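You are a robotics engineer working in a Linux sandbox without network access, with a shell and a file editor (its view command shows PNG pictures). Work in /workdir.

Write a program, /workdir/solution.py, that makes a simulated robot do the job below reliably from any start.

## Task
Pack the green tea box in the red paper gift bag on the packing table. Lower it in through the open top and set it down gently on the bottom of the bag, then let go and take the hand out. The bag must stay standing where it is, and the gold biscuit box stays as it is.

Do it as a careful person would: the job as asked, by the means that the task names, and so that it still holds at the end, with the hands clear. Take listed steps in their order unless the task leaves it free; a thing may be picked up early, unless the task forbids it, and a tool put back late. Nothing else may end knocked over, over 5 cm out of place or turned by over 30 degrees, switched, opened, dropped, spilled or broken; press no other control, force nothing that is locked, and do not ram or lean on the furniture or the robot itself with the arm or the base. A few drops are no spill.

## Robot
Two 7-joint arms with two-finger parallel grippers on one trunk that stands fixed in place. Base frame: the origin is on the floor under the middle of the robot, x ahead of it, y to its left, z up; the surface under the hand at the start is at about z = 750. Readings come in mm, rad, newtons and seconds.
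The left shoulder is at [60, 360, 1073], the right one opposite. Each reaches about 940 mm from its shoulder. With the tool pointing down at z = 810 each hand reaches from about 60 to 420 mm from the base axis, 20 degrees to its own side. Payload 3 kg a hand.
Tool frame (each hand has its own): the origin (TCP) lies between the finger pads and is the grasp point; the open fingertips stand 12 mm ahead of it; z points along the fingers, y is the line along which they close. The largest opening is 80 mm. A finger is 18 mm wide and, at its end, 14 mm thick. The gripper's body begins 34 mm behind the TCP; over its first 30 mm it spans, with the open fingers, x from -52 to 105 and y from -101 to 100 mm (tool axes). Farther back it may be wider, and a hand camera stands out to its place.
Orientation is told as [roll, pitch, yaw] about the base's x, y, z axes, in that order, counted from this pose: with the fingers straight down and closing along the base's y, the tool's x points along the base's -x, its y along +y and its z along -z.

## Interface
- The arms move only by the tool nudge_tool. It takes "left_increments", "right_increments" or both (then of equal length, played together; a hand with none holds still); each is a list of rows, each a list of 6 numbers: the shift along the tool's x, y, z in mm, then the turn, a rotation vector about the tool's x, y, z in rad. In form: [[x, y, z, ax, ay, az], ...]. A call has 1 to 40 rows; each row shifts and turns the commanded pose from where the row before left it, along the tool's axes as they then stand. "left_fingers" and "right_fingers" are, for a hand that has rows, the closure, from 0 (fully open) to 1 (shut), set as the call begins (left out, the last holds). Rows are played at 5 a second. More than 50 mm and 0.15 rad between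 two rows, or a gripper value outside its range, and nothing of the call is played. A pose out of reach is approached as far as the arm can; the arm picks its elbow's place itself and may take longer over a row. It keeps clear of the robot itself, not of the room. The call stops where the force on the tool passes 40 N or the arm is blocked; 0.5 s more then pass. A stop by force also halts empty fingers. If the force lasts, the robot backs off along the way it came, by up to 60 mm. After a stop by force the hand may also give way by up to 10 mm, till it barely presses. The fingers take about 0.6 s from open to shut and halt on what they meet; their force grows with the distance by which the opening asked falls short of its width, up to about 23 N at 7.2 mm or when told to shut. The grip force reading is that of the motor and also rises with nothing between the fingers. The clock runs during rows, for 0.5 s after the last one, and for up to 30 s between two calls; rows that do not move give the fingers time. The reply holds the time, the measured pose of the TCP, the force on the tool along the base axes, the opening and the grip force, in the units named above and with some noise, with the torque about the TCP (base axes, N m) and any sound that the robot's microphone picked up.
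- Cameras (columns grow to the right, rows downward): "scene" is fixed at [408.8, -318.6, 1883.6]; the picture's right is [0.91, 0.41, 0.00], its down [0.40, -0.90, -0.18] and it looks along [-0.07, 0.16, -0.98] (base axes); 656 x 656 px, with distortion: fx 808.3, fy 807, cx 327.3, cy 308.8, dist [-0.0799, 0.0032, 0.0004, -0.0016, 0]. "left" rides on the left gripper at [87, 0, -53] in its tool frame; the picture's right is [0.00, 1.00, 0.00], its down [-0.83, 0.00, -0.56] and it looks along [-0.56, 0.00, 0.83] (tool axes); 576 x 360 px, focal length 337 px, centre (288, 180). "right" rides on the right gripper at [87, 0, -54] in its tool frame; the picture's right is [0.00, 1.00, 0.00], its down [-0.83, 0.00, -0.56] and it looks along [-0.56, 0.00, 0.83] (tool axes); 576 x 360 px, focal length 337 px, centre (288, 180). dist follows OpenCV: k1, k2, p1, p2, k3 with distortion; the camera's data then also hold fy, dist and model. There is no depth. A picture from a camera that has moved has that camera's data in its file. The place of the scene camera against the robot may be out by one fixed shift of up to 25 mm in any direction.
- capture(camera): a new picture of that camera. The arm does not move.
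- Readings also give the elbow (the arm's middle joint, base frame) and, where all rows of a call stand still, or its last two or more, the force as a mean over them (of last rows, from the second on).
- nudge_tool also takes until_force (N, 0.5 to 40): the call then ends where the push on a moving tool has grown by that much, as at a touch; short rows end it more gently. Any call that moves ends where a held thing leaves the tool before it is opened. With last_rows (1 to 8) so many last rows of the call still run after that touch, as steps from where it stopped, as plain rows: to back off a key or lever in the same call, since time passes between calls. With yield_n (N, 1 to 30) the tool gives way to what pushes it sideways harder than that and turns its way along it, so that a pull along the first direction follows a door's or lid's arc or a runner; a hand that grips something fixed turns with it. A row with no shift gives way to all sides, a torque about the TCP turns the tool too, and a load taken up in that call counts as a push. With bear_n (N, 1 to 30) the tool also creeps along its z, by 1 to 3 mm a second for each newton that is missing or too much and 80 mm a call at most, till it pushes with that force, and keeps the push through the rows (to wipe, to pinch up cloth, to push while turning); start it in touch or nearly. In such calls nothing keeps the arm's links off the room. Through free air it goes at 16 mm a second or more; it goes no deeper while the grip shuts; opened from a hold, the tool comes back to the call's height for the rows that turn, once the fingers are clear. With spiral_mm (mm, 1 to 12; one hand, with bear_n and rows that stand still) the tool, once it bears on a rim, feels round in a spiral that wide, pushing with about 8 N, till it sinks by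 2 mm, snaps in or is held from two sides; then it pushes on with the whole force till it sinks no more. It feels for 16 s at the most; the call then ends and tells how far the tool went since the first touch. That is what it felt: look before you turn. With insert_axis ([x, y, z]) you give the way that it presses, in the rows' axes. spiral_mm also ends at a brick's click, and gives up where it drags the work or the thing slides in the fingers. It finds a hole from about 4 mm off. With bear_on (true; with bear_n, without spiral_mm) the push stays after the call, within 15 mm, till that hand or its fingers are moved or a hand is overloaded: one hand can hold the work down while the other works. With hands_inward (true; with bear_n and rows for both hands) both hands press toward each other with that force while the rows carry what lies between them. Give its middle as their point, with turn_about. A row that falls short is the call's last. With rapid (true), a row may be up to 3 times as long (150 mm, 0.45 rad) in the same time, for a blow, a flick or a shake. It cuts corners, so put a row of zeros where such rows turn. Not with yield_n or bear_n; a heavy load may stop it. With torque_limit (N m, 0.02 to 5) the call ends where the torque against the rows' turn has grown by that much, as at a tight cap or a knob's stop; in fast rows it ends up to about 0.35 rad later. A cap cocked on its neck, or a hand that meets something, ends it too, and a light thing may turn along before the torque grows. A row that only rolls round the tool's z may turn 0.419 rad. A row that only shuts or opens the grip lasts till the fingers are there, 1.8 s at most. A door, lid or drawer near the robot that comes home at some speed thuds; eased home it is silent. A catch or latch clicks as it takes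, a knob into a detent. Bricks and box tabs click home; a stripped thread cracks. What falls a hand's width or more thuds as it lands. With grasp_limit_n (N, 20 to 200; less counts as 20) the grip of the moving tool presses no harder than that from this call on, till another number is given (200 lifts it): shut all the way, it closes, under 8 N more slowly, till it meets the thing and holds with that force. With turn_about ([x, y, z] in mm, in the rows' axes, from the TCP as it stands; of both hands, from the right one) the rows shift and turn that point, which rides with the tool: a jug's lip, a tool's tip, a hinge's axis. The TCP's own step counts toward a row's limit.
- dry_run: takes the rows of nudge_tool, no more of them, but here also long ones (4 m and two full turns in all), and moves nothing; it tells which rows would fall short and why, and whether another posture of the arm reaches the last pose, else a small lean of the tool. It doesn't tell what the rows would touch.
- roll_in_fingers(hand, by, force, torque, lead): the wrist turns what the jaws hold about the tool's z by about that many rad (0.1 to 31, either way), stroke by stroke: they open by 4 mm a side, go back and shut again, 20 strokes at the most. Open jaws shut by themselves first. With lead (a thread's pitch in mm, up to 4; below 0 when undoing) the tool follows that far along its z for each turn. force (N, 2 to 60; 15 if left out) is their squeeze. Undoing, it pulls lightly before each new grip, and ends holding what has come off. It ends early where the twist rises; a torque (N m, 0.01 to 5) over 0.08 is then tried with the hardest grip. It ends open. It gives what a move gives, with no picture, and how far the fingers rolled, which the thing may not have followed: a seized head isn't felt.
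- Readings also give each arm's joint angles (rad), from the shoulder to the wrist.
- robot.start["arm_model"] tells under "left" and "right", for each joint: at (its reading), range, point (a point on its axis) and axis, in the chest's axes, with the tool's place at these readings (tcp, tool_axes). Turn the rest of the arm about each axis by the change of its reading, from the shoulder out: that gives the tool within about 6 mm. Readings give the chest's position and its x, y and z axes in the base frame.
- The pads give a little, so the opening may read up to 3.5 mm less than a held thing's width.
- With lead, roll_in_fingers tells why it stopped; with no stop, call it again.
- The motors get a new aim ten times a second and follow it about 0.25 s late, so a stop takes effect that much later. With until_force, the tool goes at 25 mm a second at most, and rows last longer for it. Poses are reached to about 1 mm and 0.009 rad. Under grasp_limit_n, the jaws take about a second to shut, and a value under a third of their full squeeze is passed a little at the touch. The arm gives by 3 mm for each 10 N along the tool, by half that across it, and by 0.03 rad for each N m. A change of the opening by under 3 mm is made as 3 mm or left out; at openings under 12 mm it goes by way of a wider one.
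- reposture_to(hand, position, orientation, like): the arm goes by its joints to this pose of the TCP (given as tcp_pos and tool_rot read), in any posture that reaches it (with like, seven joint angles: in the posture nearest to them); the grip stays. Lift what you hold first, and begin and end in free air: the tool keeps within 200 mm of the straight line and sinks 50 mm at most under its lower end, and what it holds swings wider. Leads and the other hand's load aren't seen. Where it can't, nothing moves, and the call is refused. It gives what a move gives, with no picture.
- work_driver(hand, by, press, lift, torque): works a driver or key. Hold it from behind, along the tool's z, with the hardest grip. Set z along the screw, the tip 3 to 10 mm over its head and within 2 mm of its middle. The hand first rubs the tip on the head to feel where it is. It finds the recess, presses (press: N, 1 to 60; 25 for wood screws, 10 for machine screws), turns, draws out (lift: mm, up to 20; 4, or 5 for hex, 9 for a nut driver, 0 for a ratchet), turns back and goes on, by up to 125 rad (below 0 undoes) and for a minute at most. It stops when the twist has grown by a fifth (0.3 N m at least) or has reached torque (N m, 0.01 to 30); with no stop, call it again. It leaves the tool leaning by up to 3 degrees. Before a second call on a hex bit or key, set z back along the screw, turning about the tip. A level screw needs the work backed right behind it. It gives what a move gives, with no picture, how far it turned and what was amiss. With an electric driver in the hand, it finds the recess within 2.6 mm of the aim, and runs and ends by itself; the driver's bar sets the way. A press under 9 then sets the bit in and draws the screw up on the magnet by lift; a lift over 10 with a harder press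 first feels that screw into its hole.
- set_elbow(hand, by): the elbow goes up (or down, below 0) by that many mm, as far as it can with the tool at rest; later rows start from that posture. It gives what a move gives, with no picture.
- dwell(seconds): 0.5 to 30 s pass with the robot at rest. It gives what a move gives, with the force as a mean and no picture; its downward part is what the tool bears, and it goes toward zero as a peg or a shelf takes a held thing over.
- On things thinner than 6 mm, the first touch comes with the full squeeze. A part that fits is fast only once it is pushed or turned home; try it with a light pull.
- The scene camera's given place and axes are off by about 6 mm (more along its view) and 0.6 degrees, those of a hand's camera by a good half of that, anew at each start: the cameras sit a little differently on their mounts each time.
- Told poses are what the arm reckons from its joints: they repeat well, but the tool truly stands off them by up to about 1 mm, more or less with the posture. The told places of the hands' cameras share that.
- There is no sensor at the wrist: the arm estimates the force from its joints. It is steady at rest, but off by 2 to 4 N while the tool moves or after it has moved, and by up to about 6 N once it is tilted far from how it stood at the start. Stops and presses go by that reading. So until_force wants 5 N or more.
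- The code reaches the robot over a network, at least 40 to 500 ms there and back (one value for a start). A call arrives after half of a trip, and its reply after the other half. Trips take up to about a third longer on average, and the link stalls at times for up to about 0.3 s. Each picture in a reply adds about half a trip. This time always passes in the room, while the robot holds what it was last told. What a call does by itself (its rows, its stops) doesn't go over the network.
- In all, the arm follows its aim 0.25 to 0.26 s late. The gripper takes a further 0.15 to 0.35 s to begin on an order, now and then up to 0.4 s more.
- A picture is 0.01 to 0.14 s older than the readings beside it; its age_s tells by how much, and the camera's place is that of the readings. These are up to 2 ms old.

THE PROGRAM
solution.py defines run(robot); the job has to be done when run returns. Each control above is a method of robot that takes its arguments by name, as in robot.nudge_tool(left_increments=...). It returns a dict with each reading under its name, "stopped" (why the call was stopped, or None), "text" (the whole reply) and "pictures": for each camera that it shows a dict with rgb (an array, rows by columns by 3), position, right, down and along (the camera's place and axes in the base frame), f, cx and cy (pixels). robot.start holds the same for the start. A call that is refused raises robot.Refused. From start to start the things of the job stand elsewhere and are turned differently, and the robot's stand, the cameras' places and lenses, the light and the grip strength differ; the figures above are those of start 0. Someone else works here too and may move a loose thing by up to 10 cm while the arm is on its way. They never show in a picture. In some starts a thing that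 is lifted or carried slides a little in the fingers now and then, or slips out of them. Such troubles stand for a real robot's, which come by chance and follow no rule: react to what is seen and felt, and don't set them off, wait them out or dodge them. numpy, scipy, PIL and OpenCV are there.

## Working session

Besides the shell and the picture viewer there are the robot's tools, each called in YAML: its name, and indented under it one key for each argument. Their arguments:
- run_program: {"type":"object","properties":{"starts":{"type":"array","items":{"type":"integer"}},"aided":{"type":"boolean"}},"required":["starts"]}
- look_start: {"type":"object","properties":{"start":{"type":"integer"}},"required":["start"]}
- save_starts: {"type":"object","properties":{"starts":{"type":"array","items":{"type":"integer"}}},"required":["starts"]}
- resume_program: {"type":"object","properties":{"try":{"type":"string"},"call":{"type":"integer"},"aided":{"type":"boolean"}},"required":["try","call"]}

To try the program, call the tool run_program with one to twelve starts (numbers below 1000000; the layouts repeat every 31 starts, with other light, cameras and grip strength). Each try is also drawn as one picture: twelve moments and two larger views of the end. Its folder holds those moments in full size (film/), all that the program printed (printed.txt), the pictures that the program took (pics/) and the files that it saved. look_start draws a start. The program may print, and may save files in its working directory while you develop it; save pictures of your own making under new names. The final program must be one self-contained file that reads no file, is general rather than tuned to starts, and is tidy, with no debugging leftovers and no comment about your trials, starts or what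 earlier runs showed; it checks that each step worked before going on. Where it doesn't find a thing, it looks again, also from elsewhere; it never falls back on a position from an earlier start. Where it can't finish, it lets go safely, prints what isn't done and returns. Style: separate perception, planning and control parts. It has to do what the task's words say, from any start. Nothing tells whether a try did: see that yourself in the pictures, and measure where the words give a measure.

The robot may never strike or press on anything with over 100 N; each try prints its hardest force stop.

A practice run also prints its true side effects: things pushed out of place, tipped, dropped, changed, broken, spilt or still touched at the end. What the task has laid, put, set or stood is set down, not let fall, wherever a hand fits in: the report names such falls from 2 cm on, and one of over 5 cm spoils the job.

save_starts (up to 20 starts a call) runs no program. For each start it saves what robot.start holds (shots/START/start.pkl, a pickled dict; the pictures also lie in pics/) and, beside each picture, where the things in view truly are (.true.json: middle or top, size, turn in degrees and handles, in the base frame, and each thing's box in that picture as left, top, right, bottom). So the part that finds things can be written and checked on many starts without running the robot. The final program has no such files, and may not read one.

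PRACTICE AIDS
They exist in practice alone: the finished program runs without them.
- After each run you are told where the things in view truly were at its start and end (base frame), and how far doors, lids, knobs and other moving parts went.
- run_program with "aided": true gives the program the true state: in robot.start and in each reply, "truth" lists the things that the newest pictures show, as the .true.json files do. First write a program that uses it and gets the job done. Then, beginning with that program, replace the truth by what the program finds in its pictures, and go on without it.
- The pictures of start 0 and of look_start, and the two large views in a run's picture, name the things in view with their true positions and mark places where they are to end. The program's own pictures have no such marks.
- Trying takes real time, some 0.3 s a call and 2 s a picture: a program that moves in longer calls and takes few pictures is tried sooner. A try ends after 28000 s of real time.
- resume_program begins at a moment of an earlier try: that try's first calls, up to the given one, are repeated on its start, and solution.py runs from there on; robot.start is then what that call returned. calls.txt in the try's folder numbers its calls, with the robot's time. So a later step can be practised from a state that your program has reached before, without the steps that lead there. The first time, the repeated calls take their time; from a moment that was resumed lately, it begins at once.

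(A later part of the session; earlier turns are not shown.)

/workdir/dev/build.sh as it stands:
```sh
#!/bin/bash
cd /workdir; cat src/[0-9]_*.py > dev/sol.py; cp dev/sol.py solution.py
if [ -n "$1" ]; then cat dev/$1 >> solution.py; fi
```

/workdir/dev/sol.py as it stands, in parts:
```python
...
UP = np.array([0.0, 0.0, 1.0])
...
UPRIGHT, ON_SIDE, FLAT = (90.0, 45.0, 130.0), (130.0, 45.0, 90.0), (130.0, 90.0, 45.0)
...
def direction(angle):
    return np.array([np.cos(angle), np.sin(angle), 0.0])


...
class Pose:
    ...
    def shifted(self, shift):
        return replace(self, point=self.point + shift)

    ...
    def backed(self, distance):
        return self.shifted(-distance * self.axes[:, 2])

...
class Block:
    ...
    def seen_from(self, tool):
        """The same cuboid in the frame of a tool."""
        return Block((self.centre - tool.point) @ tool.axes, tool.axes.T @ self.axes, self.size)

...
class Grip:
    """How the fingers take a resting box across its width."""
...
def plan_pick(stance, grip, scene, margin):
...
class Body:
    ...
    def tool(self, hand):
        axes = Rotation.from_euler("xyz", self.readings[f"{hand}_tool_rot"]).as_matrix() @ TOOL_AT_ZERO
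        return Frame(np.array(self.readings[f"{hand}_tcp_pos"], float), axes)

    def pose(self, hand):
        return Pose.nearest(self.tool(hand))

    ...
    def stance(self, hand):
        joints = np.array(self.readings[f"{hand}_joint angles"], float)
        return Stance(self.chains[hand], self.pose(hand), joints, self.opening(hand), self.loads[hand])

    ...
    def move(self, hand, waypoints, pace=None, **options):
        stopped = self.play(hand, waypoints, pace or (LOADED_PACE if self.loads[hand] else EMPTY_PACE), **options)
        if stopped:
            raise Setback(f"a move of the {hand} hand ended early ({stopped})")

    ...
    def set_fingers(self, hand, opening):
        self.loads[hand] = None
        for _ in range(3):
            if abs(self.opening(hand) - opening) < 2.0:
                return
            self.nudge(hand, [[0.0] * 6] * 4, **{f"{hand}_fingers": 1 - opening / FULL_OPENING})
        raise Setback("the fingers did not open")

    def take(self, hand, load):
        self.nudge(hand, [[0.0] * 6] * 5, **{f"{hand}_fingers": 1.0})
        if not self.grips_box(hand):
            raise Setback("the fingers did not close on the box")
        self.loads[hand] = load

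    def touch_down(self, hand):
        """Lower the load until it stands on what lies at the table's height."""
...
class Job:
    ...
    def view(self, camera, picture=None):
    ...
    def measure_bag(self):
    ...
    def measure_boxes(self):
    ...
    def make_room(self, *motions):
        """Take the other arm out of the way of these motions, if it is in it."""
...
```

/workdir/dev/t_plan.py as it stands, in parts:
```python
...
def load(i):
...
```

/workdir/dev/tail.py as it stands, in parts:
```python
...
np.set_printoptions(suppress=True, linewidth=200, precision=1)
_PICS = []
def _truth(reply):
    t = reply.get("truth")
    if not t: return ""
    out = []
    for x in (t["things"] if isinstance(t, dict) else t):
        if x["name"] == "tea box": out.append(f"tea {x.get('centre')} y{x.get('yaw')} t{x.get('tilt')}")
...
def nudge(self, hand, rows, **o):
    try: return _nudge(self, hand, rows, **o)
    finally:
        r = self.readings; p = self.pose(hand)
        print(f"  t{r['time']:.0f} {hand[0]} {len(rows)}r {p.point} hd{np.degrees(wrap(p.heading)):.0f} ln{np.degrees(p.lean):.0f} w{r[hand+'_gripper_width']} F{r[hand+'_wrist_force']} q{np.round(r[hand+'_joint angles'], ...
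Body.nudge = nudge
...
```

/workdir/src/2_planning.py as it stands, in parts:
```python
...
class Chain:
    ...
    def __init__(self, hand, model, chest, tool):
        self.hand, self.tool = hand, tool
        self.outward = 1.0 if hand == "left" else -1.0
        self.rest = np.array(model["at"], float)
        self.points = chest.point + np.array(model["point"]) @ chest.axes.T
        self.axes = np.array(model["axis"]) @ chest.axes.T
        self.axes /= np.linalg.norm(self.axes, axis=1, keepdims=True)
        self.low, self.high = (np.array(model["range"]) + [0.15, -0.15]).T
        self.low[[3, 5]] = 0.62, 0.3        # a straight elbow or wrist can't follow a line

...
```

View /workdir/runs/011_start0/film.png

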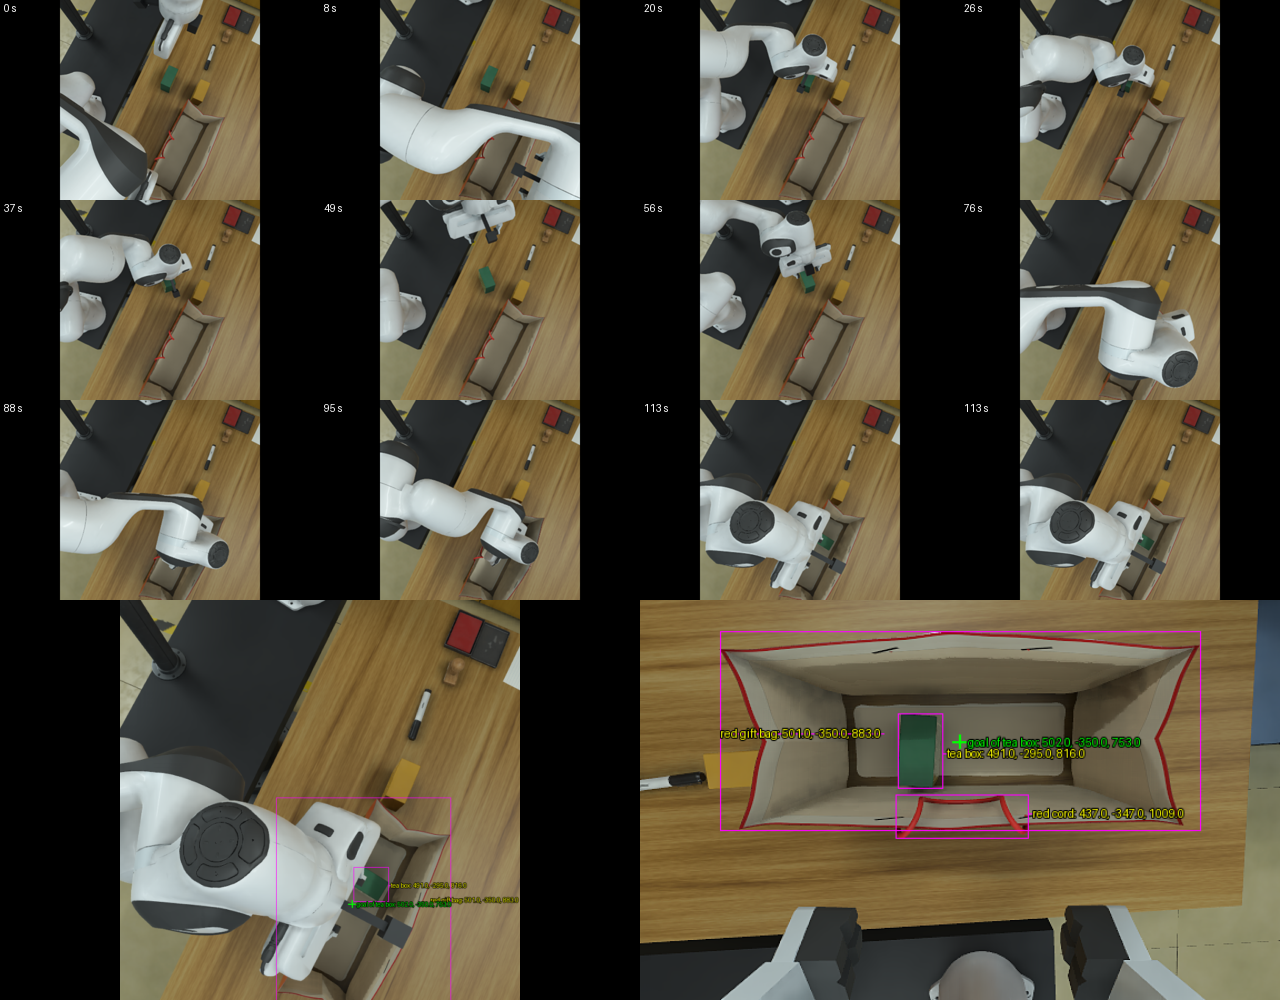

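```bash
cd /workdir; python - <<'E'
import pickle,numpy as np
np.set_printoptions(suppress=True,linewidth=200,precision=2)
for f in ('runs/006_start0/pics.pkl','runs/008_start28/pics.pkl'):
  P=pickle.load(open(f,'rb'))
  for p in P[:6]: print(p['cam'],p['state'][p['cam']+'_tcp_pos'] if p['cam']!='scene' else '',p['state']['right_joint angles'],p['state']['left_joint angles'])
E
cut -c1-220 runs/010_start1/printed.txt | head -50
```

```text
right [332.6, -41.7, 1201.6] [0.471, -0.628, 0.223, 2.396, 0.471, 1.154, -1.051] [0.691, -0.66, -0.323, 2.056, -0.197, 1.719, 0.407]
right [333.4, -42.4, 931.5] [0.648, -0.199, 0.241, 2.768, 0.857, 0.38, -1.454] [0.691, -0.66, -0.323, 2.056, -0.197, 1.719, 0.407]
right [332.0, -42.1, 870.9] [0.705, 0.014, 0.237, 2.717, 1.178, 0.237, -1.759] [0.691, -0.66, -0.323, 2.056, -0.197, 1.719, 0.407]
right [332.5, -41.9, 870.9] [0.703, 0.014, 0.234, 2.717, 1.154, 0.244, -1.74] [0.691, -0.66, -0.323, 2.056, -0.197, 1.719, 0.407]
right [333.1, -41.8, 911.1] [0.677, -0.131, 0.23, 2.761, 0.944, 0.325, -1.538] [0.691, -0.66, -0.323, 2.056, -0.197, 1.719, 0.407]
right [470.6, -348.1, 1220.5] [0.578, -0.23, -0.496, 1.864, -0.045, 1.868, -2.971] [0.691, -0.66, -0.321, 2.056, -0.197, 1.719, 0.405]
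right [400.6, 20.0, 1386.1] [1.377, 0.705, -1.454, 0.447, 0.539, 2.508, 1.983] [-0.342, -0.501, -0.056, 1.962, -0.028, 1.681, -0.394]
right [401.4, 18.9, 1386.2] [1.375, 0.703, -1.45, 0.449, 0.536, 2.506, 1.981] [-0.342, -0.501, -0.056, 1.962, -0.028, 1.681, -0.394]
left [400.5, 701.7, 1413.7] [1.375, 0.703, -1.45, 0.449, 0.536, 2.506, 1.981] [-0.724, -0.398, 0.101, 1.792, -0.508, 1.342, 0.963]
left [600.4, 700.2, 1411.9] [1.377, 0.7, -1.44, 0.452, 0.527, 2.505, 1.983] [-0.59, 0.22, 0.278, 1.08, -0.702, 1.585, 1.133]
left [500.0, 642.1, 1308.3] [1.379, 0.695, -1.419, 0.456, 0.508, 2.501, 1.988] [-0.953, 0.209, 0.22, 1.213, 0.456, 2.094, 0.998]
right t 1.8 at [ 350.2 -250.1 1350.2] err [ 0.2 -0.1  0.2] [0.002 0.002 0.   ] F [-0.2, 0.0, 0.9] w 80.0 []
   dry: every row is in reach
   txt: ["right joints allow a turn about the tool's z of: [3.665, -5.585]"] [0.278, -0.654, 0.045, 1.951, 0.03, 1.841, 0.323]
left t 3.4 at [ 599.   299.6 1250.6] err [-1.  -0.4  0.6] [ 0.    -0.002  0.   ] F [-2.5, 3.0, 0.3] w 80.0 []
   dry: every row is in reach
   txt: ["left joints allow a turn about the tool's z of: [3.665, -1.92]"] [0.028, -0.045, 0.08, 1.662, 0.003, 1.529, 0.108]
left t 6.8 at [ 600.2  300.3 1250.6] err [0.2 0.3 0.6] [ 0.004  0.    -0.002] F [-1.4, 1.4, -0.6] w 80.0 []
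   dry: every row is in reach
   txt: ["left joints allow a turn about the tool's z of: [2.094, -3.491]"] [0.058, -0.047, 0.052, 1.665, 0.002, 1.52, -1.464]
left t 11.1 at [ 673.5   30.8 1199.1] err [ 0.5  0.8 -0.9] [0.002 0.002 0.003] F [-0.6, 2.7, -0.6] w 80.0 []
   dry: every row is in reach
   txt: ["left joints allow a turn about the tool's z of: [5.061, -0.873]"] [0.438, 0.524, 0.089, 1.002, -0.045, 1.62, 1.25]
left t 15.3 at [ 673.2   30.1 1199.7] err [ 0.2  0.1 -0.3] [ 0.005 -0.001 -0.311] F [-1.2, 1.9, 1.5] w 80.0 []
   dry: left hand would fall short: row 10, 11, 12 (row 10: joint 7 at its end (1 is at the shoulder); short by 0.0 mm and 0.052 rad; another posture of the arm reaches the last pose)
   txt: ['left hand out of reach, approached as far as the arm can: row 10 (row 10: joint 7 at its end (1 is at the shoulder); short by 0.0 mm and 0.052 rad)', "left joints allow a turn about the tool's z of: [5.585, 0.0
left t 17.1 at [ 672.5   30.5 1200. ] err [-0.5  0.5  0. ] [-0.056 -0.375 -0.308] F [0.5, 3.2, -0.3] w 80.0 []
   dry: left hand would fall short: row 1, 2, 3, 4 (row 1: joint 7 at its end (1 is at the shoulder); short by 1.0 mm and 0.122 rad; no clear posture reaches the last pose from here; it does with the tool turned by [-0.0
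   txt: ['left hand out of reach, approached as far as the arm can: row 1 (row 1: joint 7 at its end (1 is at the shoulder); short by 1.0 mm and 0.122 rad)', "left joints allow a turn about the tool's z of: [5.585, 0.0]"
left t 19.6 at [ 399.8  197.8 1199.5] err [-0.2 -2.2 -0.5] [ 0.001 -0.004  0.002] F [0.1, 1.3, -2.3] w 80.0 []
   dry: every row is in reach
   txt: ["left joints allow a turn about the tool's z of: [6.109, -0.524]"] [1.71, 1.501, -2.274, 1.955, 0.719, 2.257, 1.628]
left t 21.8 at [ 400.   500.8 1201.1] err [0.  0.8 1.1] [ 0.002 -0.002 -0.   ] F [-1.6, 2.3, -0.7] w 80.0 []
   dry: every row is in reach
   txt: ["left joints allow a turn about the tool's z of: [6.283, -0.524]"] [1.07, 1.283, -2.199, 2.005, 0.597, 2.101, 1.81]
left t 24.3 at [ 399.6  500.9 1201.4] err [-0.4  0.9  1.4] [-0.056 -0.    -0.12 ] F [-1.8, 2.0, 0.8] w 80.0 []
   dry: left hand would fall short: row 8 (row 8: joint 2, 7 at its end (1 is at the shoulder); short by 2.0 mm and 0.14 rad; another posture of the arm reaches the last pose)
   txt: ['left hand out of reach, approached as far as the arm can: row 8 (row 8: joint 2, 7 at its end (1 is at the shoulder); short by 2.0 mm and 0.14 rad)', "left joints allow a turn about the tool's z of: [6.283, 0.0
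left t 25.3 at [ 399.5  500.3 1202. ] err [-0.5  0.3  2. ] [-0.375  0.004 -0.917] F [-0.3, 2.0, 0.0] w 80.0 []
   dry: left hand would fall short: row 1, 2, 3, 4, 5, 6, 7, 8 (row 1: joint 2, 7 at its end (1 is at the shoulder); short by 1.0 mm and 0.105 rad; another posture of the arm reaches the last pose)
   txt: ['left hand out of reach, approached as far as the arm can: row 1 (row 1: joint 2, 7 at its end (1 is at the shoulder); short by 1.0 mm and 0.105 rad)', "left joints allow a turn about the tool's z of: [6.283, 0.
left t 26.4 at [ 397.5  500.5 1192.3] err [ -2.5   0.5 242.3] [0.332 0.004 0.812] F [-1.1, 3.1, 1.2] w 80.0 []
   dry: left hand would fall short: row 1 (row 1: joint 2, 7 at its end (1 is at the shoulder); short by 26.0 mm and 0.087 rad; another posture of the arm reaches the last pose)
   txt: ['left hand out of reach, approached as far as the arm can: row 1 (row 1: joint 2, 7 at its end (1 is at the shoulder); short by 26.0 mm and 0.087 rad)', "left joints allow a turn about the tool's z of: [6.283, 0
left t 31.2 at [ 400.8  500.6 1300.1] err [0.8 0.6 0.1] [ 0.001 -0.003  0.003] F [-2.1, 2.5, -2.2] w 80.0 []
   dry: every row is in reach
   txt: ["left joints allow a turn about the tool's z of: [4.538, -2.094]"] [1.391, 1.25, -2.456, 2.136, 0.632, 1.674, 0.262]
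left t 34.3 at [ 399.8  499.9 1300.4] err [-0.2 -0.1  0.4] [ 0.004 -0.005 -0.005] F [-1.9, 2.4, -0.4] w 80.0 []
   dry: every row is in reach
   txt: ["left joints allow a turn about the tool's z of: [2.967, -3.84]"] [1.71, 0.763, -2.525, 1.986, 0.417, 1.799, -0.862]
right t 37.5 at [ 4.9900e+02 -1.1000e+00  1.2014e+03] err [-1.  -1.1  1.4] [-0.002  0.003 -0.   ] F [0.5, 0.0, 2.7] w 80.0 []
   dry: every row is in reach
   txt: ["right joints allow a turn about the tool's z of: [0.698, -5.061]"] [0.152, -0.072, 0.627, 1.855, -0.349, 1.258, 1.398]
right t 42.9 at [5.007e+02 5.000e-01 1.199e+03] err [ 0.7  0.5 -1. ] [ 0.002 -0.006  0.005] F [0.6, -0.4, 0.7] w 80.0 []
   dry: every row is in reach
   txt: ["right joints allow a turn about the tool's z of: [0.0, -6.283]"] [-1.614, -1.244, 1.136, 1.203, 1.012, 2.3, 2.07]
right t 44.9 at [4.9450e+02 1.0000e+00 1.1975e+03] err [44.5  1.  -2.5] [ 0.348 -0.002  0.87 ] F [-1.6, -0.4, 1.3] w 80.0 []
   dry: right hand would fall short: row 2, 3, 4, 5, 6, 7, 8 (row 2: joint 7 at its end (1 is at the shoulder); short by 6.0 mm and 0.122 rad; another posture of the arm reaches the last pose)
   txt: ['right hand out of reach, approached as far as the arm can: row 2 (row 2: joint 7 at its end (1 is at the shoulder); short by 6.0 mm and 0.122 rad)', "right joints allow a turn about the tool's z of: [0.0, -5.76
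right t 46.0 at [4.9470e+02 9.0000e-01 1.1974e+03] err [44.7  0.9 -2.6] [6.070e-01 1.000e-03 1.517e+00] F [-1.3, -0.4, 1.3] w 80.0 []
   dry: right hand would fall short: row 1, 2, 3, 4, 5, 6, 7, 8, 9, 10, 11, 12 (row 1: joint 7 at its end (1 is at the shoulder); short by 4.0 mm and 0.14 rad; another posture of the arm reaches the last pose)
```

```bash
cd /workdir; sed -i 's/self.low\[\[3, 5\]\] = 0.62, 0.3 /self.low[[3, 5]] = 0.62, 0.2 /' src/2_planning.py
python - <<'E'
p='/workdir/dev/tail.py'; s=open(p).read()
s=s.replace("_PICS = []","""_PICS = []
import builtins as _bi
_LOG = open("log.txt", "w")
def print(*a):
    _bi.print(*a, file=_LOG, flush=True)
    if not str(a[0]).startswith(" "): _bi.print(*a)""")
s=s.replace("r['stopped'] or '',","(r['stopped'] or '')[:110],")
open(p,'w').write(s)
E
bash dev/build.sh tail.py
```

```text
(no output)
```

run_program:
  starts: [1,2,3,4,5,6,7,8,9,10,11,12]
  aided: true

```text
start 1: the program ran to its end; ended at 0 s after 0 calls; force stops 0; side effects: none; picture: runs/012_start1/film.png
truly, at the start (base frame, mm): tea box middle [813.0, 361.0, 815.0], turned -135.0 degrees; red gift bag middle [743.0, 35.0, 883.0]; red cord middle [701.0, 83.0, 1009.0]
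truly, at the end (base frame, mm): tea box middle [813.0, 361.0, 815.0], turned -135.0 degrees; red gift bag middle [743.0, 35.0, 883.0]; red cord middle [701.0, 83.0, 1009.0]
Setback: the bag is out of reach.
Setback: the bag is out of reach.
Setback: the bag is out of reach.
Setback: the bag is out of reach.
Setback: the bag is out of reach.
Setback: the bag is out of reach.
Setback: the bag is out of reach.
Setback: the bag is out of reach.
Setback: the bag is out of reach.
Setback: the bag is out of reach.
Not done: the tea box is not packed; the bag is out of reach.

start 2: the program ran to its end; ended at 180 s after 73 calls; force stops 0; side effects: marker black was pushed out of place; picture: runs/012_start2/film.png
truly, at the start (base frame, mm): tea box middle [479.0, -167.0, 815.0], turned -75.0 degrees; red gift bag middle [501.0, -400.0, 883.0]; red cord middle [437.0, -396.0, 1009.0]; red cord middle [582.0, -405.0, 928.0]
truly, at the end (base frame, mm): tea box middle [430.0, 85.0, 772.0], turned 39.0 degrees; red gift bag middle [501.0, -400.0, 883.0]; rubber stamp middle [500.0, 215.0, 789.0], turned -85.0 degrees; marker pen middle [548.0, 142.0, 758.0], turned -31.0 degrees
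Setback: the box slipped out of the fingers.
Setback: the box slipped out of the fingers.
Setback: there is no way to take the box.
Setback: there is no way to take the box.
Setback: there is no way to take the box.
Setback: there is no way to take the box.
Setback: there is no way to take the box.
Setback: there is no way to take the box.
Setback: there is no way to take the box.
Not done: the tea box is not packed; there is no way to take the box.

start 3: the program ran to its end; ended at 80 s after 24 calls; force stops 0; side effects: none; picture: runs/012_start3/film.png
truly, at the start (base frame, mm): tea box middle [629.0, 339.0, 815.0], turned -142.0 degrees; red gift bag middle [501.0, -50.0, 883.0]; red cord middle [437.0, -46.0, 1009.0]
truly, at the end (base frame, mm): tea box middle [490.0, 2.0, 816.0], turned 172.0 degrees; red gift bag middle [501.0, -50.0, 883.0]; red cord middle [437.0, -47.0, 1009.0]
The tea box is in the bag.

start 4: the program ran to its end; ended at 83 s after 24 calls; force stops 0; side effects: none; picture: runs/012_start4/film.png
truly, at the start (base frame, mm): tea box middle [454.0, -18.0, 815.0], turned -41.0 degrees; red gift bag middle [501.0, -350.0, 883.0]; red cord middle [437.0, -346.0, 1009.0]
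truly, at the end (base frame, mm): tea box middle [488.0, -297.0, 816.0], turned -8.0 degrees; red gift bag middle [501.0, -350.0, 883.0]; red cord middle [437.0, -347.0, 1009.0]
The tea box is in the bag.

start 5: the program ran to its end; ended at 165 s after 53 calls; force stops 0; side effects: none; picture: runs/012_start5/film.png
truly, at the start (base frame, mm): tea box middle [559.0, 332.0, 815.0], turned 30.0 degrees; red gift bag middle [501.0, -50.0, 883.0]; red cord middle [437.0, -46.0, 1009.0]; red cord middle [582.0, -55.0, 928.0]
truly, at the end (base frame, mm): tea box middle [488.0, 4.0, 816.0], turned 172.0 degrees; red gift bag middle [501.0, -50.0, 883.0]; red cord middle [437.0, -47.0, 1009.0]; red cord middle [582.0, -55.0, 928.0]
Setback: the box slipped out of the fingers.
Setback: the box slipped out of the fingers.
The tea box is in the bag.

start 6: the program ran to its end; ended at 116 s after 38 calls; force stops 0; side effects: none; picture: runs/012_start6/film.png
truly, at the start (base frame, mm): tea box middle [746.0, 35.0, 815.0], turned 151.0 degrees; red gift bag middle [501.0, -350.0, 883.0]; red cord middle [437.0, -346.0, 1009.0]; red cord middle [582.0, -355.0, 928.0]
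truly, at the end (base frame, mm): tea box middle [490.0, -296.0, 816.0], turned 172.0 degrees; red gift bag middle [501.0, -350.0, 883.0]; red cord middle [437.0, -346.0, 1009.0]; red cord middle [582.0, -355.0, 928.0]
The tea box is in the bag.

start 7: the program ran to its end; ended at 73 s after 34 calls; force stops 0; side effects: none; picture: runs/012_start7/film.png
truly, at the start (base frame, mm): tea box middle [378.0, 330.0, 815.0], turned -90.0 degrees; red gift bag middle [501.0, 50.0, 883.0]; red cord middle [437.0, 54.0, 1009.0]
truly, at the end (base frame, mm): tea box middle [378.0, 330.0, 815.0], turned -90.0 degrees; red gift bag middle [501.0, 50.0, 883.0]; biscuit box middle [528.0, 330.0, 815.0], turned -90.0 degrees; marker pen middle [465.0, 530.0, 759.0], turned -86.0 degrees; red cord middle [437.0, 54.0, 1009.0]; rubber stamp middle [500.0, 665.0, 789.0], turned -85.0 degrees
Setback: the tea box is not between the fingers.
Setback: the other arm can't get out of the way.
Setback: the other arm can't get out of the way.
Setback: the other arm can't get out of the way.
Setback: the other arm can't get out of the way.
Setback: the other arm can't get out of the way.
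Setback: the other arm can't get out of the way.
Setback: the other arm can't get out of the way.
Setback: the other arm can't get out of the way.
Setback: the other arm can't get out of the way.
Not done: the tea box is not packed; the other arm can't get out of the way.

start 8: the program ran to its end; ended at 73 s after 23 calls; force stops 0; side effects: none; picture: runs/012_start8/film.png
truly, at the start (base frame, mm): tea box middle [397.0, -20.0, 815.0], turned -90.0 degrees; red gift bag middle [551.0, -300.0, 883.0]; red cord middle [487.0, -296.0, 1009.0]
truly, at the end (base frame, mm): tea box middle [535.0, -244.0, 816.0], turned -8.0 degrees; red gift bag middle [551.0, -300.0, 883.0]; red cord middle [486.0, -297.0, 1009.0]
The tea box is in the bag.

start 9: the program ran to its end; ended at 269 s after 92 calls; force stops 0; side effects: none; picture: runs/012_start9/film.png
truly, at the start (base frame, mm): tea box middle [638.0, 140.0, 815.0], turned -45.0 degrees; red gift bag middle [501.0, -400.0, 883.0]; red cord middle [437.0, -396.0, 1009.0]
truly, at the end (base frame, mm): tea box middle [548.0, 127.0, 815.0], turned -45.0 degrees; red gift bag middle [501.0, -400.0, 883.0]; marker pen middle [465.0, 80.0, 759.0], turned -86.0 degrees; rubber stamp middle [500.0, 215.0, 789.0], turned -85.0 degrees; biscuit box middle [650.0, -55.0, 815.0], turned -90.0 degrees; ink pad middle [525.0, 332.0, 758.0], turned -90.0 degrees; order card middle [668.0, 315.0, 750.0], its own corners [[635.0, 381.0, 750.0], [626.0, 254.0, 750.0], [702.0, 249.0, 750.0], [710.0, 376.0, 750.0]], 100% lying open
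Setback: the tea box is not between the fingers.
Setback: the tea box is not between the fingers.
Setback: the tea box is not between the fingers.
Setback: the tea box is not between the fingers.
Setback: the tea box is not between the fingers.
Setback: the tea box is not between the fingers.
Setback: the tea box is not between the fingers.
Setback: the tea box is not between the fingers.
Setback: the tea box is not between the fingers.
Not done: the tea box is not packed; the tea box is not between the fingers.

start 10: the program ran to its end; ended at 75 s after 23 calls; force stops 0; side effects: none; picture: runs/012_start10/film.png
truly, at the start (base frame, mm): tea box middle [731.0, 359.0, 815.0], turned 110.0 degrees; red gift bag middle [501.0, 50.0, 883.0]; red cord middle [437.0, 54.0, 1009.0]
truly, at the end (base frame, mm): tea box middle [488.0, 106.0, 816.0], turned -8.0 degrees; red gift bag middle [503.0, 50.0, 883.0]; red cord middle [439.0, 55.0, 1009.0]; red cord middle [584.0, 44.0, 928.0]
The tea box is in the bag.

start 11: the program ran to its end; ended at 163 s after 55 calls; force stops 0; side effects: none; picture: runs/012_start11/film.png
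truly, at the start (base frame, mm): tea box middle [453.0, -154.0, 815.0], turned -110.0 degrees; red gift bag middle [501.0, -400.0, 883.0]; red cord middle [437.0, -396.0, 1009.0]
truly, at the end (base frame, mm): tea box middle [492.0, -347.0, 816.0], turned 172.0 degrees; red gift bag middle [501.0, -400.0, 883.0]; red cord middle [437.0, -397.0, 1009.0]; red cord middle [582.0, -405.0, 928.0]
The tea box is in the bag.

start 12: the program ran to its end; ended at 90 s after 41 calls; force stops 0; side effects: none; picture: runs/012_start12/film.png
truly, at the start (base frame, mm): tea box middle [470.0, -90.0, 815.0], turned -94.0 degrees; red gift bag middle [501.0, -350.0, 883.0]; red cord middle [437.0, -346.0, 1009.0]
truly, at the end (base frame, mm): tea box middle [470.0, -90.0, 815.0], turned -94.0 degrees; red gift bag middle [501.0, -350.0, 883.0]; red cord middle [437.0, -346.0, 1009.0]; biscuit box middle [539.0, -70.0, 815.0], turned -90.0 degrees
Setback: there is no way to take the box.
Setback: there is no way to take the box.
Setback: there is no way to take the box.
Setback: there is no way to take the box.
Setback: there is no way to take the box.
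Setback: there is no way to take the box.
Setback: there is no way to take the box.
Setback: there is no way to take the box.
Setback: there is no way to take the box.
Setback: there is no way to take the box.
Not done: the tea box is not packed; there is no way to take the box.
```

```bash
cd /workdir; cat > dev/lg.sh <<'E'
#!/bin/bash
# compact log view
sed -e 's/ q\[[^]]*\]//' -e 's/; bag \[[^]]*\] top [0-9.]*//' -e 's/the force on the tool changed by as much as was asked.*/TOUCH/' runs/$1/log.txt | cut -c1-${2:-230} | grep -v 'fit_mount\|sight_box: None'
E
chmod +x dev/lg.sh; dev/lg.sh 012_start2 420 | sed -n '7,200p' | head -75
```

```text
  t5 r 8r [ 555.8 -406.  1269.8] hd178 ln-26 w79.9 F[-1.1, -0.9, 1.4]  
  pic0 right TRUE tea [479.0, -167.0, 815.0] y-75.0 t0
    fit_rim: [ 500.3 -400.  1046. ] y86.7 m0.94 len920 ends210
    plan_giving_way: [ 273.8   22.1 1326. ]
  t8 l 8r [ 273.8   22.3 1326.2] hd-180 ln-0 w79.9 F[0.8, -0.9, 0.5]  
  t12 r 14r [ 530.3 -155.6 1194.2] hd-165 ln-26 w79.9 F[-0.5, 0.1, 0.0]  
  pic1 right TRUE tea [479.0, -167.0, 815.0] y-75.0 t0
    sight_box: tea [ 478.7 -168.7  815. ] y-75.2 m0.94 True
    sight_box: gold [ 635.8 -204.9  815. ] y-88.3 m0.67 False
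    plan_giving_way: [ 374.3  260.  1326. ]
  t18 l 14r [ 374.   260.1 1325.9] hd-140 ln0 w79.9 F[1.5, -0.8, -0.7]  
  t20 r 4r [ 531.3 -155.8 1194.2] hd-165 ln-26 w54.1 F[-1.3, -0.1, 0.0]  
  t25 r 24r [ 462.1 -105.   924.9] hd-75 ln-50 w54.1 F[0.2, 0.8, -2.5]  
  pic2 right TRUE tea [479.0, -167.0, 815.0] y-75.0 t0
    refit: [ 480.2 -166.   815. ] y-75.3 m0.95
  t30 r 18r [ 481.1 -166.4  871. ] hd-75 ln-50 w54.1 F[1.9, 1.2, -1.6]  
  pic3 right TRUE tea [479.0, -167.0, 815.0] y-75.0 t0
    sight_held_box: d[-1.5  0.2 -0.5] swing-1.5
  t33 r 5r [ 481.1 -166.   871.3] hd-75 ln-50 w44.6 F[1.3, 1.1, -1.1]  
  t35 r 6r [ 472.2 -144.3  930.2] hd-75 ln-50 w44.6 F[0.9, -1.8, -4.8]  
  t38 r 12r [ 471.7 -144.5 1212.3] hd-76 ln-50 w44.2 F[0.6, 0.5, -6.0]  
  t44 r 27r [474.5 -74.6 887.4] hd-30 ln-51 w44.2 F[0.5, 1.2, -3.7]  
  pic4 right TRUE tea [476.0, -76.0, 831.0] y-30.0 t1
    sight_held_box: d[-0.7 -0.9  2.9] swing-0.4
  t48 r 13r [474.7 -74.7 872.4] hd-30 ln-51 w44.2 F[-0.5, 1.2, -1.7] stopped in row 13 (right hand): TOUCH
  t50 r 4r [474.8 -74.8 872.4] hd-30 ln-51 w62.0 F[-0.9, 1.7, -1.7]  
  t52 r 4r [417.2 -41.8 925. ] hd-30 ln-51 w62.0 F[1.9, 1.2, -3.2]  
  t55 r 12r [ 427.3  -47.3 1193.7] hd-30 ln-26 w62.0 F[0.1, 0.7, -1.7]  
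  pic5 right TRUE tea [477.0, -76.0, 815.0] y-30.0 t0
    sight_box: tea [479.4 -75.1 815. ] y-30.3 m0.92 True
    sight_box: gold [543.8 342.7 815. ] y-10.0 m0.50 False
  t58 r 4r [ 426.8  -47.  1193.9] hd-30 ln-26 w70.3 F[0.0, 0.6, -2.4]  
  t62 r 17r [482.4 -77.3 949.2] hd-30 ln22 w70.3 F[-0.6, -0.6, 1.7]  
  pic6 right TRUE tea [477.0, -76.0, 815.0] y-30.0 t0
    refit: [480.6 -76.6 815. ] y-30.1 m0.86
  t67 r 18r [456.6 -62.2 871.6] hd-30 ln22 w70.3 F[-1.8, -1.1, 0.8]  
  pic7 right TRUE tea [477.0, -76.0, 815.0] y-30.0 t0
    sight_held_box: d[-3.5  0.2  2.2] swing0.3
  t70 r 5r [456.7 -62.5 871.7] hd-30 ln22 w44.2 F[-2.2, -1.5, 0.8]  
  t72 r 5r [455.3 -61.3 930.6] hd-31 ln22 w26.7 F[-0.2, 0.4, -0.3] stopped in row 5 (right hand): the held thing left the tool; the commanded pose is now the measured one 
Setback: the box slipped out of the fingers.
  t74 r 4r [455.3 -61.4 930.6] hd-31 ln22 w56.4 F[-0.3, 0.4, -0.7]  
  t79 r 18r [ 445.1 -397.4 1269.2] hd-3 ln-26 w56.4 F[1.3, 1.6, 0.9]  
  pic8 right TRUE tea [465.0, -60.0, 815.0] y-26.0 t0
    fit_rim: [ 503.5 -397.6 1046. ] y86.7 m0.97 len930 ends220
    sight_box: tea [466.4 -60.3 815. ] y-26.3 m0.80 True
  t84 r 14r [ 432.3  -48.9 1194.1] hd-30 ln-26 w56.4 F[0.4, 0.4, -0.4]  
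  pic9 right TRUE tea [465.0, -60.0, 815.0] y-26.0 t0
    sight_box: tea [467.3 -59.4 815. ] y-25.9 m0.95 True
    sight_box: gold [544.4 341.5 815. ] y-10.0 m0.50 False
  t86 r 4r [ 432.3  -48.9 1194.1] hd-30 ln-26 w70.6 F[0.4, 0.2, -0.3]  
  t91 r 17r [470.2 -60.4 949.3] hd-26 ln22 w70.6 F[-2.2, 0.0, 1.4]  
  pic10 right TRUE tea [465.0, -60.0, 815.0] y-26.0 t0
    refit: [468.3 -60.4 815. ] y-26.2 m0.88
  t96 r 18r [443.3 -47.2 870.7] hd-26 ln22 w70.6 F[-1.1, -1.5, 1.2]  
  pic11 right TRUE tea [465.0, -60.0, 815.0] y-26.0 t0
    sight_held_box: d[-3.2  0.3  2. ] swing0.4
  t98 r 5r [443.4 -47.4 871.1] hd-27 ln22 w44.6 F[-0.8, -1.1, 0.9]  
  t100 r 5r [441.3 -47.4 930.5] hd-26 ln22 w44.6 F[-2.5, -0.1, -2.6]  
  t102 r 12r [ 441.7  -48.  1121. ] hd-26 ln22 w31.4 F[-0.2, -0.6, 0.7] stopped in row 9 (right hand): the held thing left the tool; the commanded pose is now the measured one TEXT time: 102.4 | left_tcp_pos: [374.1, 259.9, 1325.9] | left_tool_rot: [-0.002, -0.005, 0.696] | left_wrist_force: [0.5, -0.3, 0.0] | left_torque: [-0.01, -0.01, -0.01] | left_gripper_width: 79.9 | left_grip_force: 0.0 | left_joint angles: [0
Setback: the box slipped out of the fingers.
  t105 r 4r [ 441.8  -48.3 1121.1] hd-26 ln22 w56.4 F[-1.5, 0.5, 0.4]  
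  t109 r 14r [ 447.5 -393.9 1269.9] hd-3 ln-26 w56.4 F[1.1, 0.9, -1.0]  
  pic12 right TRUE tea [430.0, 85.0, 772.0] y39.0 t90
    fit_rim: [ 503.2 -398.2 1046. ] y86.7 m0.95 len955 ends245
    sight_box: tea [434.1  92.  772.5] y-52.2 m0.98 False
  t113 r 14r [ 417.9  -35.7 1193.8] hd-26 ln-25 w56.4 F[0.4, 0.5, -1.2]  
  pic13 right TRUE tea [430.0, 85.0, 772.0] y39.0 t90
    sight_box: tea [433.6  87.2 772.5] y-51.9 m0.96 True
    sight_box: gold [507.  312.6 815. ] y-3.1 m0.82 False
    plan_giving_way: [ 529.5  379.3 1326. ]
  t116 l 8r [ 529.7  379.7 1325.3] hd-120 ln-0 w79.9 F[-0.3, -0.5, 0.1]  
  t119 r 8r [ 399.8  130.7 1131.9] hd-52 ln-26 w56.4 F[-0.6, 0.3, -0.8]  
  pic14 right TRUE tea [430.0, 85.0, 772.0] y39.0 t90
    sight_box: tea [433.4  85.4 772.5] y-52.0 m0.84 True
```

```bash
cd /workdir; dev/lg.sh 012_start5 420 | grep -B9 -A12 'Setback' | head -70
```

```text
  t28 l 35r [555.  328.1 950.3] hd-150 ln22 w70.0 F[-0.2, -0.7, 1.2]  
  pic2 left TRUE tea [559.0, 332.0, 815.0] y30.0 t0
    refit: [557.9 331.8 815. ] y30.2 m0.86
  t34 l 19r [583.2 346.6 870.3] hd-150 ln22 w70.0 F[-2.2, -1.0, 1.2]  
  pic3 left TRUE tea [559.0, 332.0, 815.0] y30.0 t0
    sight_held_box: d[-2.8 -0.7  1.6] swing0.1
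  t37 l 5r [583.2 346.7 870.3] hd-150 ln22 w43.9 F[-2.2, -1.0, 1.6]  
  t39 l 6r [589.8 367.3 931.7] hd-150 ln22 w43.9 F[-0.6, -1.9, -4.1]  
  t41 l 12r [ 589.4  367.9 1038.9] hd-150 ln22 w0.0 F[-0.1, 0.3, -0.5] stopped in row 5 (left hand): the held thing left the tool; the commanded pose is now the measured one TEXT time: 40.6 | left_tcp_pos: [589.4, 367.9, 1038.9] | left_tool_rot: [0.002, -0.38, 0.518] | left_wrist_force: [-0.1, 0.3, -0.5] | left_torque: [-0.02, -0.1, 0.08] | left_gripper_width: 0.0 | left_grip_force: 29.5 | left_joint angles: [-0.307,
Setback: the box slipped out of the fingers.
  t43 l 4r [ 589.4  367.6 1039.2] hd-150 ln22 w56.4 F[-0.3, 0.2, -0.6]  
  t50 l 33r [ 446.2  -49.  1270. ] hd-3 ln-26 w56.4 F[0.3, -0.1, 0.5]  
  pic4 left TRUE tea [586.0, 367.0, 815.0] y31.0 t0
    fit_rim: [ 500.9  -51.2 1046. ] y87.0 m0.94 len935 ends230
    sight_box: tea [588.4 425.3 772.5] y84.6 m0.73 False
  t55 l 14r [ 509.5  304.9 1192.8] hd30 ln-26 w56.4 F[-0.3, -2.0, -0.9]  
  pic5 left TRUE tea [586.0, 367.0, 815.0] y31.0 t0
    sight_box: tea [584.8 365.3 815. ] y31.8 m0.80 True
    sight_box: gold [559.4 226.3 815. ] y89.5 m0.90 True
  t58 l 4r [ 509.4  304.6 1192.7] hd30 ln-26 w70.6 F[-0.5, -1.6, -0.9]  
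  t62 l 17r [588.7 367.9 949. ] hd32 ln22 w70.6 F[-1.9, 0.9, 1.0]  
  pic6 left TRUE tea [586.0, 367.0, 815.0] y31.0 t0
    refit: [588.  369.1 815. ] y31.4 m0.96
  t67 l 18r [563.8 354.1 870.9] hd31 ln22 w70.6 F[-1.9, -0.6, 1.8]  
  pic7 left TRUE tea [586.0, 367.0, 815.0] y31.0 t0
    sight_held_box: d[-3.8 -0.5  2.4] swing0.3
  t70 l 5r [563.8 354.1 871.2] hd31 ln22 w43.9 F[-1.8, -0.7, 1.8]  
  t72 l 5r [560.3 351.1 931.1] hd32 ln22 w43.9 F[-0.9, 2.2, -3.3]  
  t73 l 12r [ 560.8  351.  1004.1] hd32 ln22 w34.0 F[-1.9, -0.2, -1.7] stopped in row 4 (left hand): the held thing left the tool; the commanded pose is now the measured one 
Setback: the box slipped out of the fingers.
  t76 l 4r [ 560.9  351.2 1004.4] hd32 ln22 w55.4 F[-1.0, 0.0, -1.1]  
  t80 l 16r [ 445.5  -49.2 1268.5] hd-3 ln-26 w55.4 F[0.7, 0.1, 0.4]  
  pic8 left TRUE tea [517.0, 338.0, 815.0] y37.0 t0
    fit_rim: [ 500.9  -51.2 1046. ] y87.1 m0.94 len935 ends230
    sight_box: tea [518.3 332.2 815. ] y37.7 m0.94 False
  t84 l 14r [ 541.8  340.6 1192.3] hd31 ln-25 w55.4 F[-2.8, -2.3, 1.4]  
  pic9 left TRUE tea [517.0, 338.0, 815.0] y37.0 t0
    sight_box: tea [519.2 338.1 815. ] y39.3 m0.77 True
    sight_box: gold [560.8 225.9 815. ] y89.8 m0.79 True
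  t88 l 8r [ 477.4  302.4 1194.2] hd39 ln-26 w55.4 F[-1.1, -1.4, 1.6]  
  pic10 left TRUE tea [517.0, 338.0, 815.0] y37.0 t0
    sight_box: tea [516.7 336.4 815. ] y38.9 m0.80 True
```

```bash
cd /workdir; cat dev/tail.py > dev/tail_slip.py; cat >> dev/tail_slip.py <<'E'

def _tea(r):
    t = r.get("truth"); t = t["things"] if isinstance(t, dict) else t
    return next((x for x in t or [] if x["name"] == "tea box"), None)
def run(robot):
    job = Job(robot); body = job.body
    job.measure_bag()
    for k in range(5):
        job.measure_boxes()
        if job.scene.tea.size != UPRIGHT: break
        st = body.stance(job.hands[0]); hand = st.chain.hand
        lean, off, depth = GRIP
        pick = next(filter(None, (plan_pick(st, Grip(job.scene.tea.yaw + f, np.radians(lean), off, depth, 66.0), job.scene, 1.0) for f in (0, np.pi))), None)
        if not pick: print("nopick"); break
        job.make_room(pick.approach, pick.descent, pick.lift)
        body.set_fingers(hand, 66.0); body.move(hand, pick.approach.waypoints + pick.descent.waypoints)
        job.view(hand)
        body.take(hand, job.scene.tea.seen_from(body.tool(hand)))
        p0 = body.pose(hand); out = [f"F{body.readings[hand+'_grip_force']}"]
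        try:
            for z in [*range(0, 60, 20), *range(60, 331, 45), 250, 150, 50, 10]:
                body.move(hand, [p0.shifted(z * UP)]); t = _tea(body.readings)
                d = np.array(t["centre"]) - body.pose(hand).point
                out.append(f"{z}:u{d @ direction(p0.heading):.0f},h{d[2]:.0f},t{t['tilt']}")
            body.touch_down(hand)
        except Setback as s: out.append(str(s))
        print("L", " ".join(out))
        body.set_fingers(hand, 66.0); body.move(hand, [body.pose(hand).backed(80)])
GRIP = (0, 0, 27)
E
bash dev/build.sh tail_slip.py
```

```text
(no output)
```

run_program:
  starts: [5,36,67,4]
  aided: true

```text
start 5: the program ran to its end; ended at 82 s after 46 calls; force stops 0; side effects: none; picture: runs/013_start5/film.png
truly, at the start (base frame, mm): tea box middle [559.0, 332.0, 815.0], turned 30.0 degrees; red gift bag middle [501.0, -50.0, 883.0]; red cord middle [437.0, -46.0, 1009.0]; red cord middle [582.0, -55.0, 928.0]
truly, at the end (base frame, mm): tea box middle [560.0, 321.0, 815.0], turned 13.0 degrees; red gift bag middle [501.0, -50.0, 883.0]; biscuit box middle [559.0, 228.0, 815.0], turned -91.0 degrees; red cord middle [437.0, -46.0, 1009.0]; red cord middle [582.0, -55.0, 928.0]
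L F38.4 0:u1,h-38,t1 20:u1,h-38,t1 40:u1,h-38,t1 60:u1,h-38,t1 105:u1,h-38,t1 150:u1,h-38,t1 195:u1,h-38,t1 240:u1,h-38,t0 285:u1,h-38,t1 330:u0,h-38,t1 250:u1,h-38,t0 150:u1,h-38,t0 50:u1,h-38,t0 10:u1,h-38,t1
L F37.6 0:u1,h-38,t0 20:u1,h-38,t0 40:u1,h-38,t0 60:u1,h-38,t0 105:u1,h-38,t0 150:u1,h-38,t0 195:u1,h-38,t0 240:u1,h-38,t0 285:u0,h-38,t0 330:u1,h-37,t0 the box slipped out of the fingers
nopick

start 36: the program ran to its end; ended at 188 s after 114 calls; force stops 0; side effects: none; picture: runs/013_start36/film.png
truly, at the start (base frame, mm): tea box middle [559.0, 332.0, 815.0], turned 30.0 degrees; red gift bag middle [501.0, -50.0, 883.0]; red cord middle [437.0, -46.0, 1009.0]
truly, at the end (base frame, mm): tea box middle [562.0, 326.0, 815.0], turned 31.0 degrees; red gift bag middle [501.0, -50.0, 883.0]; biscuit box middle [559.0, 230.0, 815.0], turned -90.0 degrees; marker pen middle [465.0, 430.0, 759.0], turned -86.0 degrees; rubber stamp middle [500.0, 565.0, 789.0], turned -85.0 degrees; order card middle [668.0, 665.0, 750.0], its own corners [[635.0, 731.0, 750.0], [626.0, 604.0, 750.0], [702.0, 599.0, 750.0], [710.0, 726.0, 750.0]], 100% lying open; red cord middle [437.0, -46.0, 1009.0]; ink pad middle [525.0, 682.0, 758.0], turned -90.0 degrees
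L F38.1 0:u-2,h-38,t0 20:u-2,h-38,t0 40:u-3,h-38,t1 60:u-3,h-38,t0 105:u-2,h-38,t0 150:u-2,h-38,t0 195:u-2,h-38,t0 240:u-2,h-38,t0 285:u-2,h-38,t0 330:u-2,h-38,t0 250:u-2,h-38,t0 150:u-2,h-38,t0 50:u-2,h-38,t0 10:u-2,h-38,t0
L F38.6 0:u1,h-38,t0 20:u-0,h-38,t1 40:u0,h-37,t0 60:u1,h-38,t1 105:u1,h-38,t0 150:u0,h-38,t0 195:u0,h-38,t0 240:u0,h-38,t1 285:u1,h-38,t0 330:u-0,h-38,t0 250:u1,h-38,t0 150:u-0,h-38,t0 50:u1,h-38,t0 10:u0,h-38,t0
L F38.2 0:u-2,h-39,t1 20:u-2,h-39,t1 40:u-1,h-39,t1 60:u-2,h-38,t1 105:u-2,h-38,t1 150:u-1,h-38,t1 195:u-3,h-38,t1 240:u-3,h-38,t1 285:u-2,h-39,t1 330:u-2,h-38,t1 250:u-2,h-38,t1 150:u-2,h-39,t1 50:u-2,h-38,t1 10:u-2,h-39,t0
L F38.3 0:u-1,h-38,t0 20:u-1,h-38,t0 40:u-1,h-38,t0 60:u-1,h-38,t1 105:u-1,h-38,t0 150:u-0,h-38,t0 195:u-1,h-38,t1 240:u-1,h-38,t0 285:u-1,h-38,t0 330:u-1,h-38,t0 250:u-1,h-38,t0 150:u-1,h-38,t0 50:u-1,h-38,t0 10:u-2,h-38,t1
L F37.6 0:u-1,h-38,t0 20:u-1,h-38,t0 40:u-1,h-38,t0 60:u-1,h-38,t0 105:u-1,h-38,t0 150:u-1,h-39,t0 195:u-0,h-38,t0 240:u-0,h-38,t0 285:u-1,h-38,t0 330:u-1,h-38,t0 250:u-0,h-38,t0 150:u-1,h-38,t0 50:u-1,h-38,t0 10:u-1,h-38,t0

start 67: the program crashed; ended at 86 s after 55 calls; force stops 0; side effects: none; picture: runs/013_start67/film.png
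truly, at the start (base frame, mm): tea box middle [559.0, 332.0, 815.0], turned 30.0 degrees; red gift bag middle [501.0, -50.0, 883.0]; red cord middle [437.0, -46.0, 1009.0]; red cord middle [582.0, -55.0, 928.0]
truly, at the end (base frame, mm): tea box middle [557.0, 338.0, 815.0], turned 33.0 degrees; red gift bag middle [501.0, -50.0, 883.0]; biscuit box middle [559.0, 230.0, 815.0], turned -90.0 degrees; marker pen middle [465.0, 430.0, 759.0], turned -86.0 degrees; rubber stamp middle [500.0, 565.0, 789.0], turned -85.0 degrees; red cord middle [582.0, -55.0, 928.0]; red cord middle [437.0, -46.0, 1009.0]
L F24.9 0:u-0,h-38,t0 20:u-0,h-38,t0 40:u-1,h-38,t0 60:u-0,h-38,t0 105:u-1,h-38,t0 150:u-1,h-38,t0 195:u-1,h-39,t0 240:u-0,h-38,t0 285:u-1,h-39,t0 330:u-1,h-38,t0 250:u-1,h-38,t0 the box slipped out of the fingers
L F24.6 0:u-1,h-38,t0 20:u-1,h-38,t0 40:u-0,h-38,t0 the box slipped out of the fingers
L F24.3 0:u-2,h-38,t1 20:u-0,h-58,t0 40:u-0,h-58,t1 60:u-0,h-58,t1 105:u-0,h-59,t1 150:u-0,h-58,t1 195:u0,h-58,t0 240:u-0,h-58,t1 285:u0,h-58,t1 330:u-0,h-58,t1 250:u0,h-58,t0 150:u-0,h-59,t0 50:u0,h-58,t1 a move of the left hand ended early (the arm fell short)
Traceback (most recent call last):
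  File "solution.py", line 1374, in run
    body.set_fingers(hand, 66.0); body.move(hand, [body.pose(hand).backed(80)])
                                  ~~~~~~~~~^^^^^^^^^^^^^^^^^^^^^^^^^^^^^^^^^^^^
  File "solution.py", line 1020, in move
    raise Setback(f"a move of the {hand} hand ended early ({stopped})")
<run_path>.Setback: a move of the left hand ended early (the arm fell short)

start 4: the program ran to its end; ended at 203 s after 115 calls; force stops 0; side effects: none; picture: runs/013_start4/film.png
truly, at the start (base frame, mm): tea box middle [454.0, -18.0, 815.0], turned -41.0 degrees; red gift bag middle [501.0, -350.0, 883.0]; red cord middle [437.0, -346.0, 1009.0]
truly, at the end (base frame, mm): tea box middle [454.0, -23.0, 815.0], turned -43.0 degrees; red gift bag middle [501.0, -350.0, 883.0]; marker pen middle [465.0, 130.0, 759.0], turned -86.0 degrees; biscuit box middle [730.0, -70.0, 815.0], turned -90.0 degrees; red cord middle [437.0, -346.0, 1009.0]; rubber stamp middle [500.0, 265.0, 789.0], turned -85.0 degrees; ink pad middle [525.0, 382.0, 758.0], turned -90.0 degrees
L F40.4 0:u-0,h-38,t0 20:u-0,h-38,t0 40:u0,h-38,t1 60:u-0,h-38,t1 105:u0,h-38,t0 150:u0,h-38,t0 195:u0,h-38,t1 240:u0,h-39,t0 285:u-0,h-38,t1 330:u0,h-38,t0 250:u1,h-39,t1 150:u0,h-38,t0 50:u-0,h-39,t1 10:u0,h-38,t0
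L F40.0 0:u2,h-39,t1 20:u3,h-38,t1 40:u3,h-39,t1 60:u2,h-38,t0 105:u2,h-38,t1 150:u3,h-39,t0 195:u2,h-38,t0 240:u3,h-38,t0 285:u3,h-39,t0 330:u2,h-38,t0 250:u2,h-38,t0 150:u1,h-38,t0 50:u2,h-38,t0 10:u2,h-38,t0
L F40.3 0:u1,h-38,t0 20:u1,h-38,t0 40:u1,h-38,t0 60:u1,h-38,t0 105:u1,h-38,t0 150:u1,h-38,t0 195:u1,h-38,t0 240:u1,h-38,t0 285:u1,h-38,t0 330:u1,h-38,t0 250:u1,h-38,t0 150:u1,h-38,t0 50:u0,h-38,t0 10:u1,h-38,t0
L F39.7 0:u0,h-39,t0 20:u-1,h-39,t1 40:u1,h-39,t1 60:u0,h-39,t1 105:u1,h-39,t1 150:u-0,h-39,t0 195:u1,h-39,t0 240:u0,h-39,t1 285:u0,h-39,t1 330:u0,h-39,t0 250:u0,h-39,t1 150:u0,h-39,t1 50:u-0,h-39,t1 10:u1,h-39,t0
L F39.5 0:u1,h-38,t0 20:u1,h-38,t0 40:u1,h-38,t1 60:u1,h-38,t0 105:u0,h-38,t0 150:u1,h-38,t0 195:u0,h-38,t0 240:u2,h-38,t0 285:u1,h-38,t0 330:u1,h-38,t0 250:u1,h-38,t0 150:u1,h-38,t0 50:u1,h-38,t0 10:u0,h-38,t0
```

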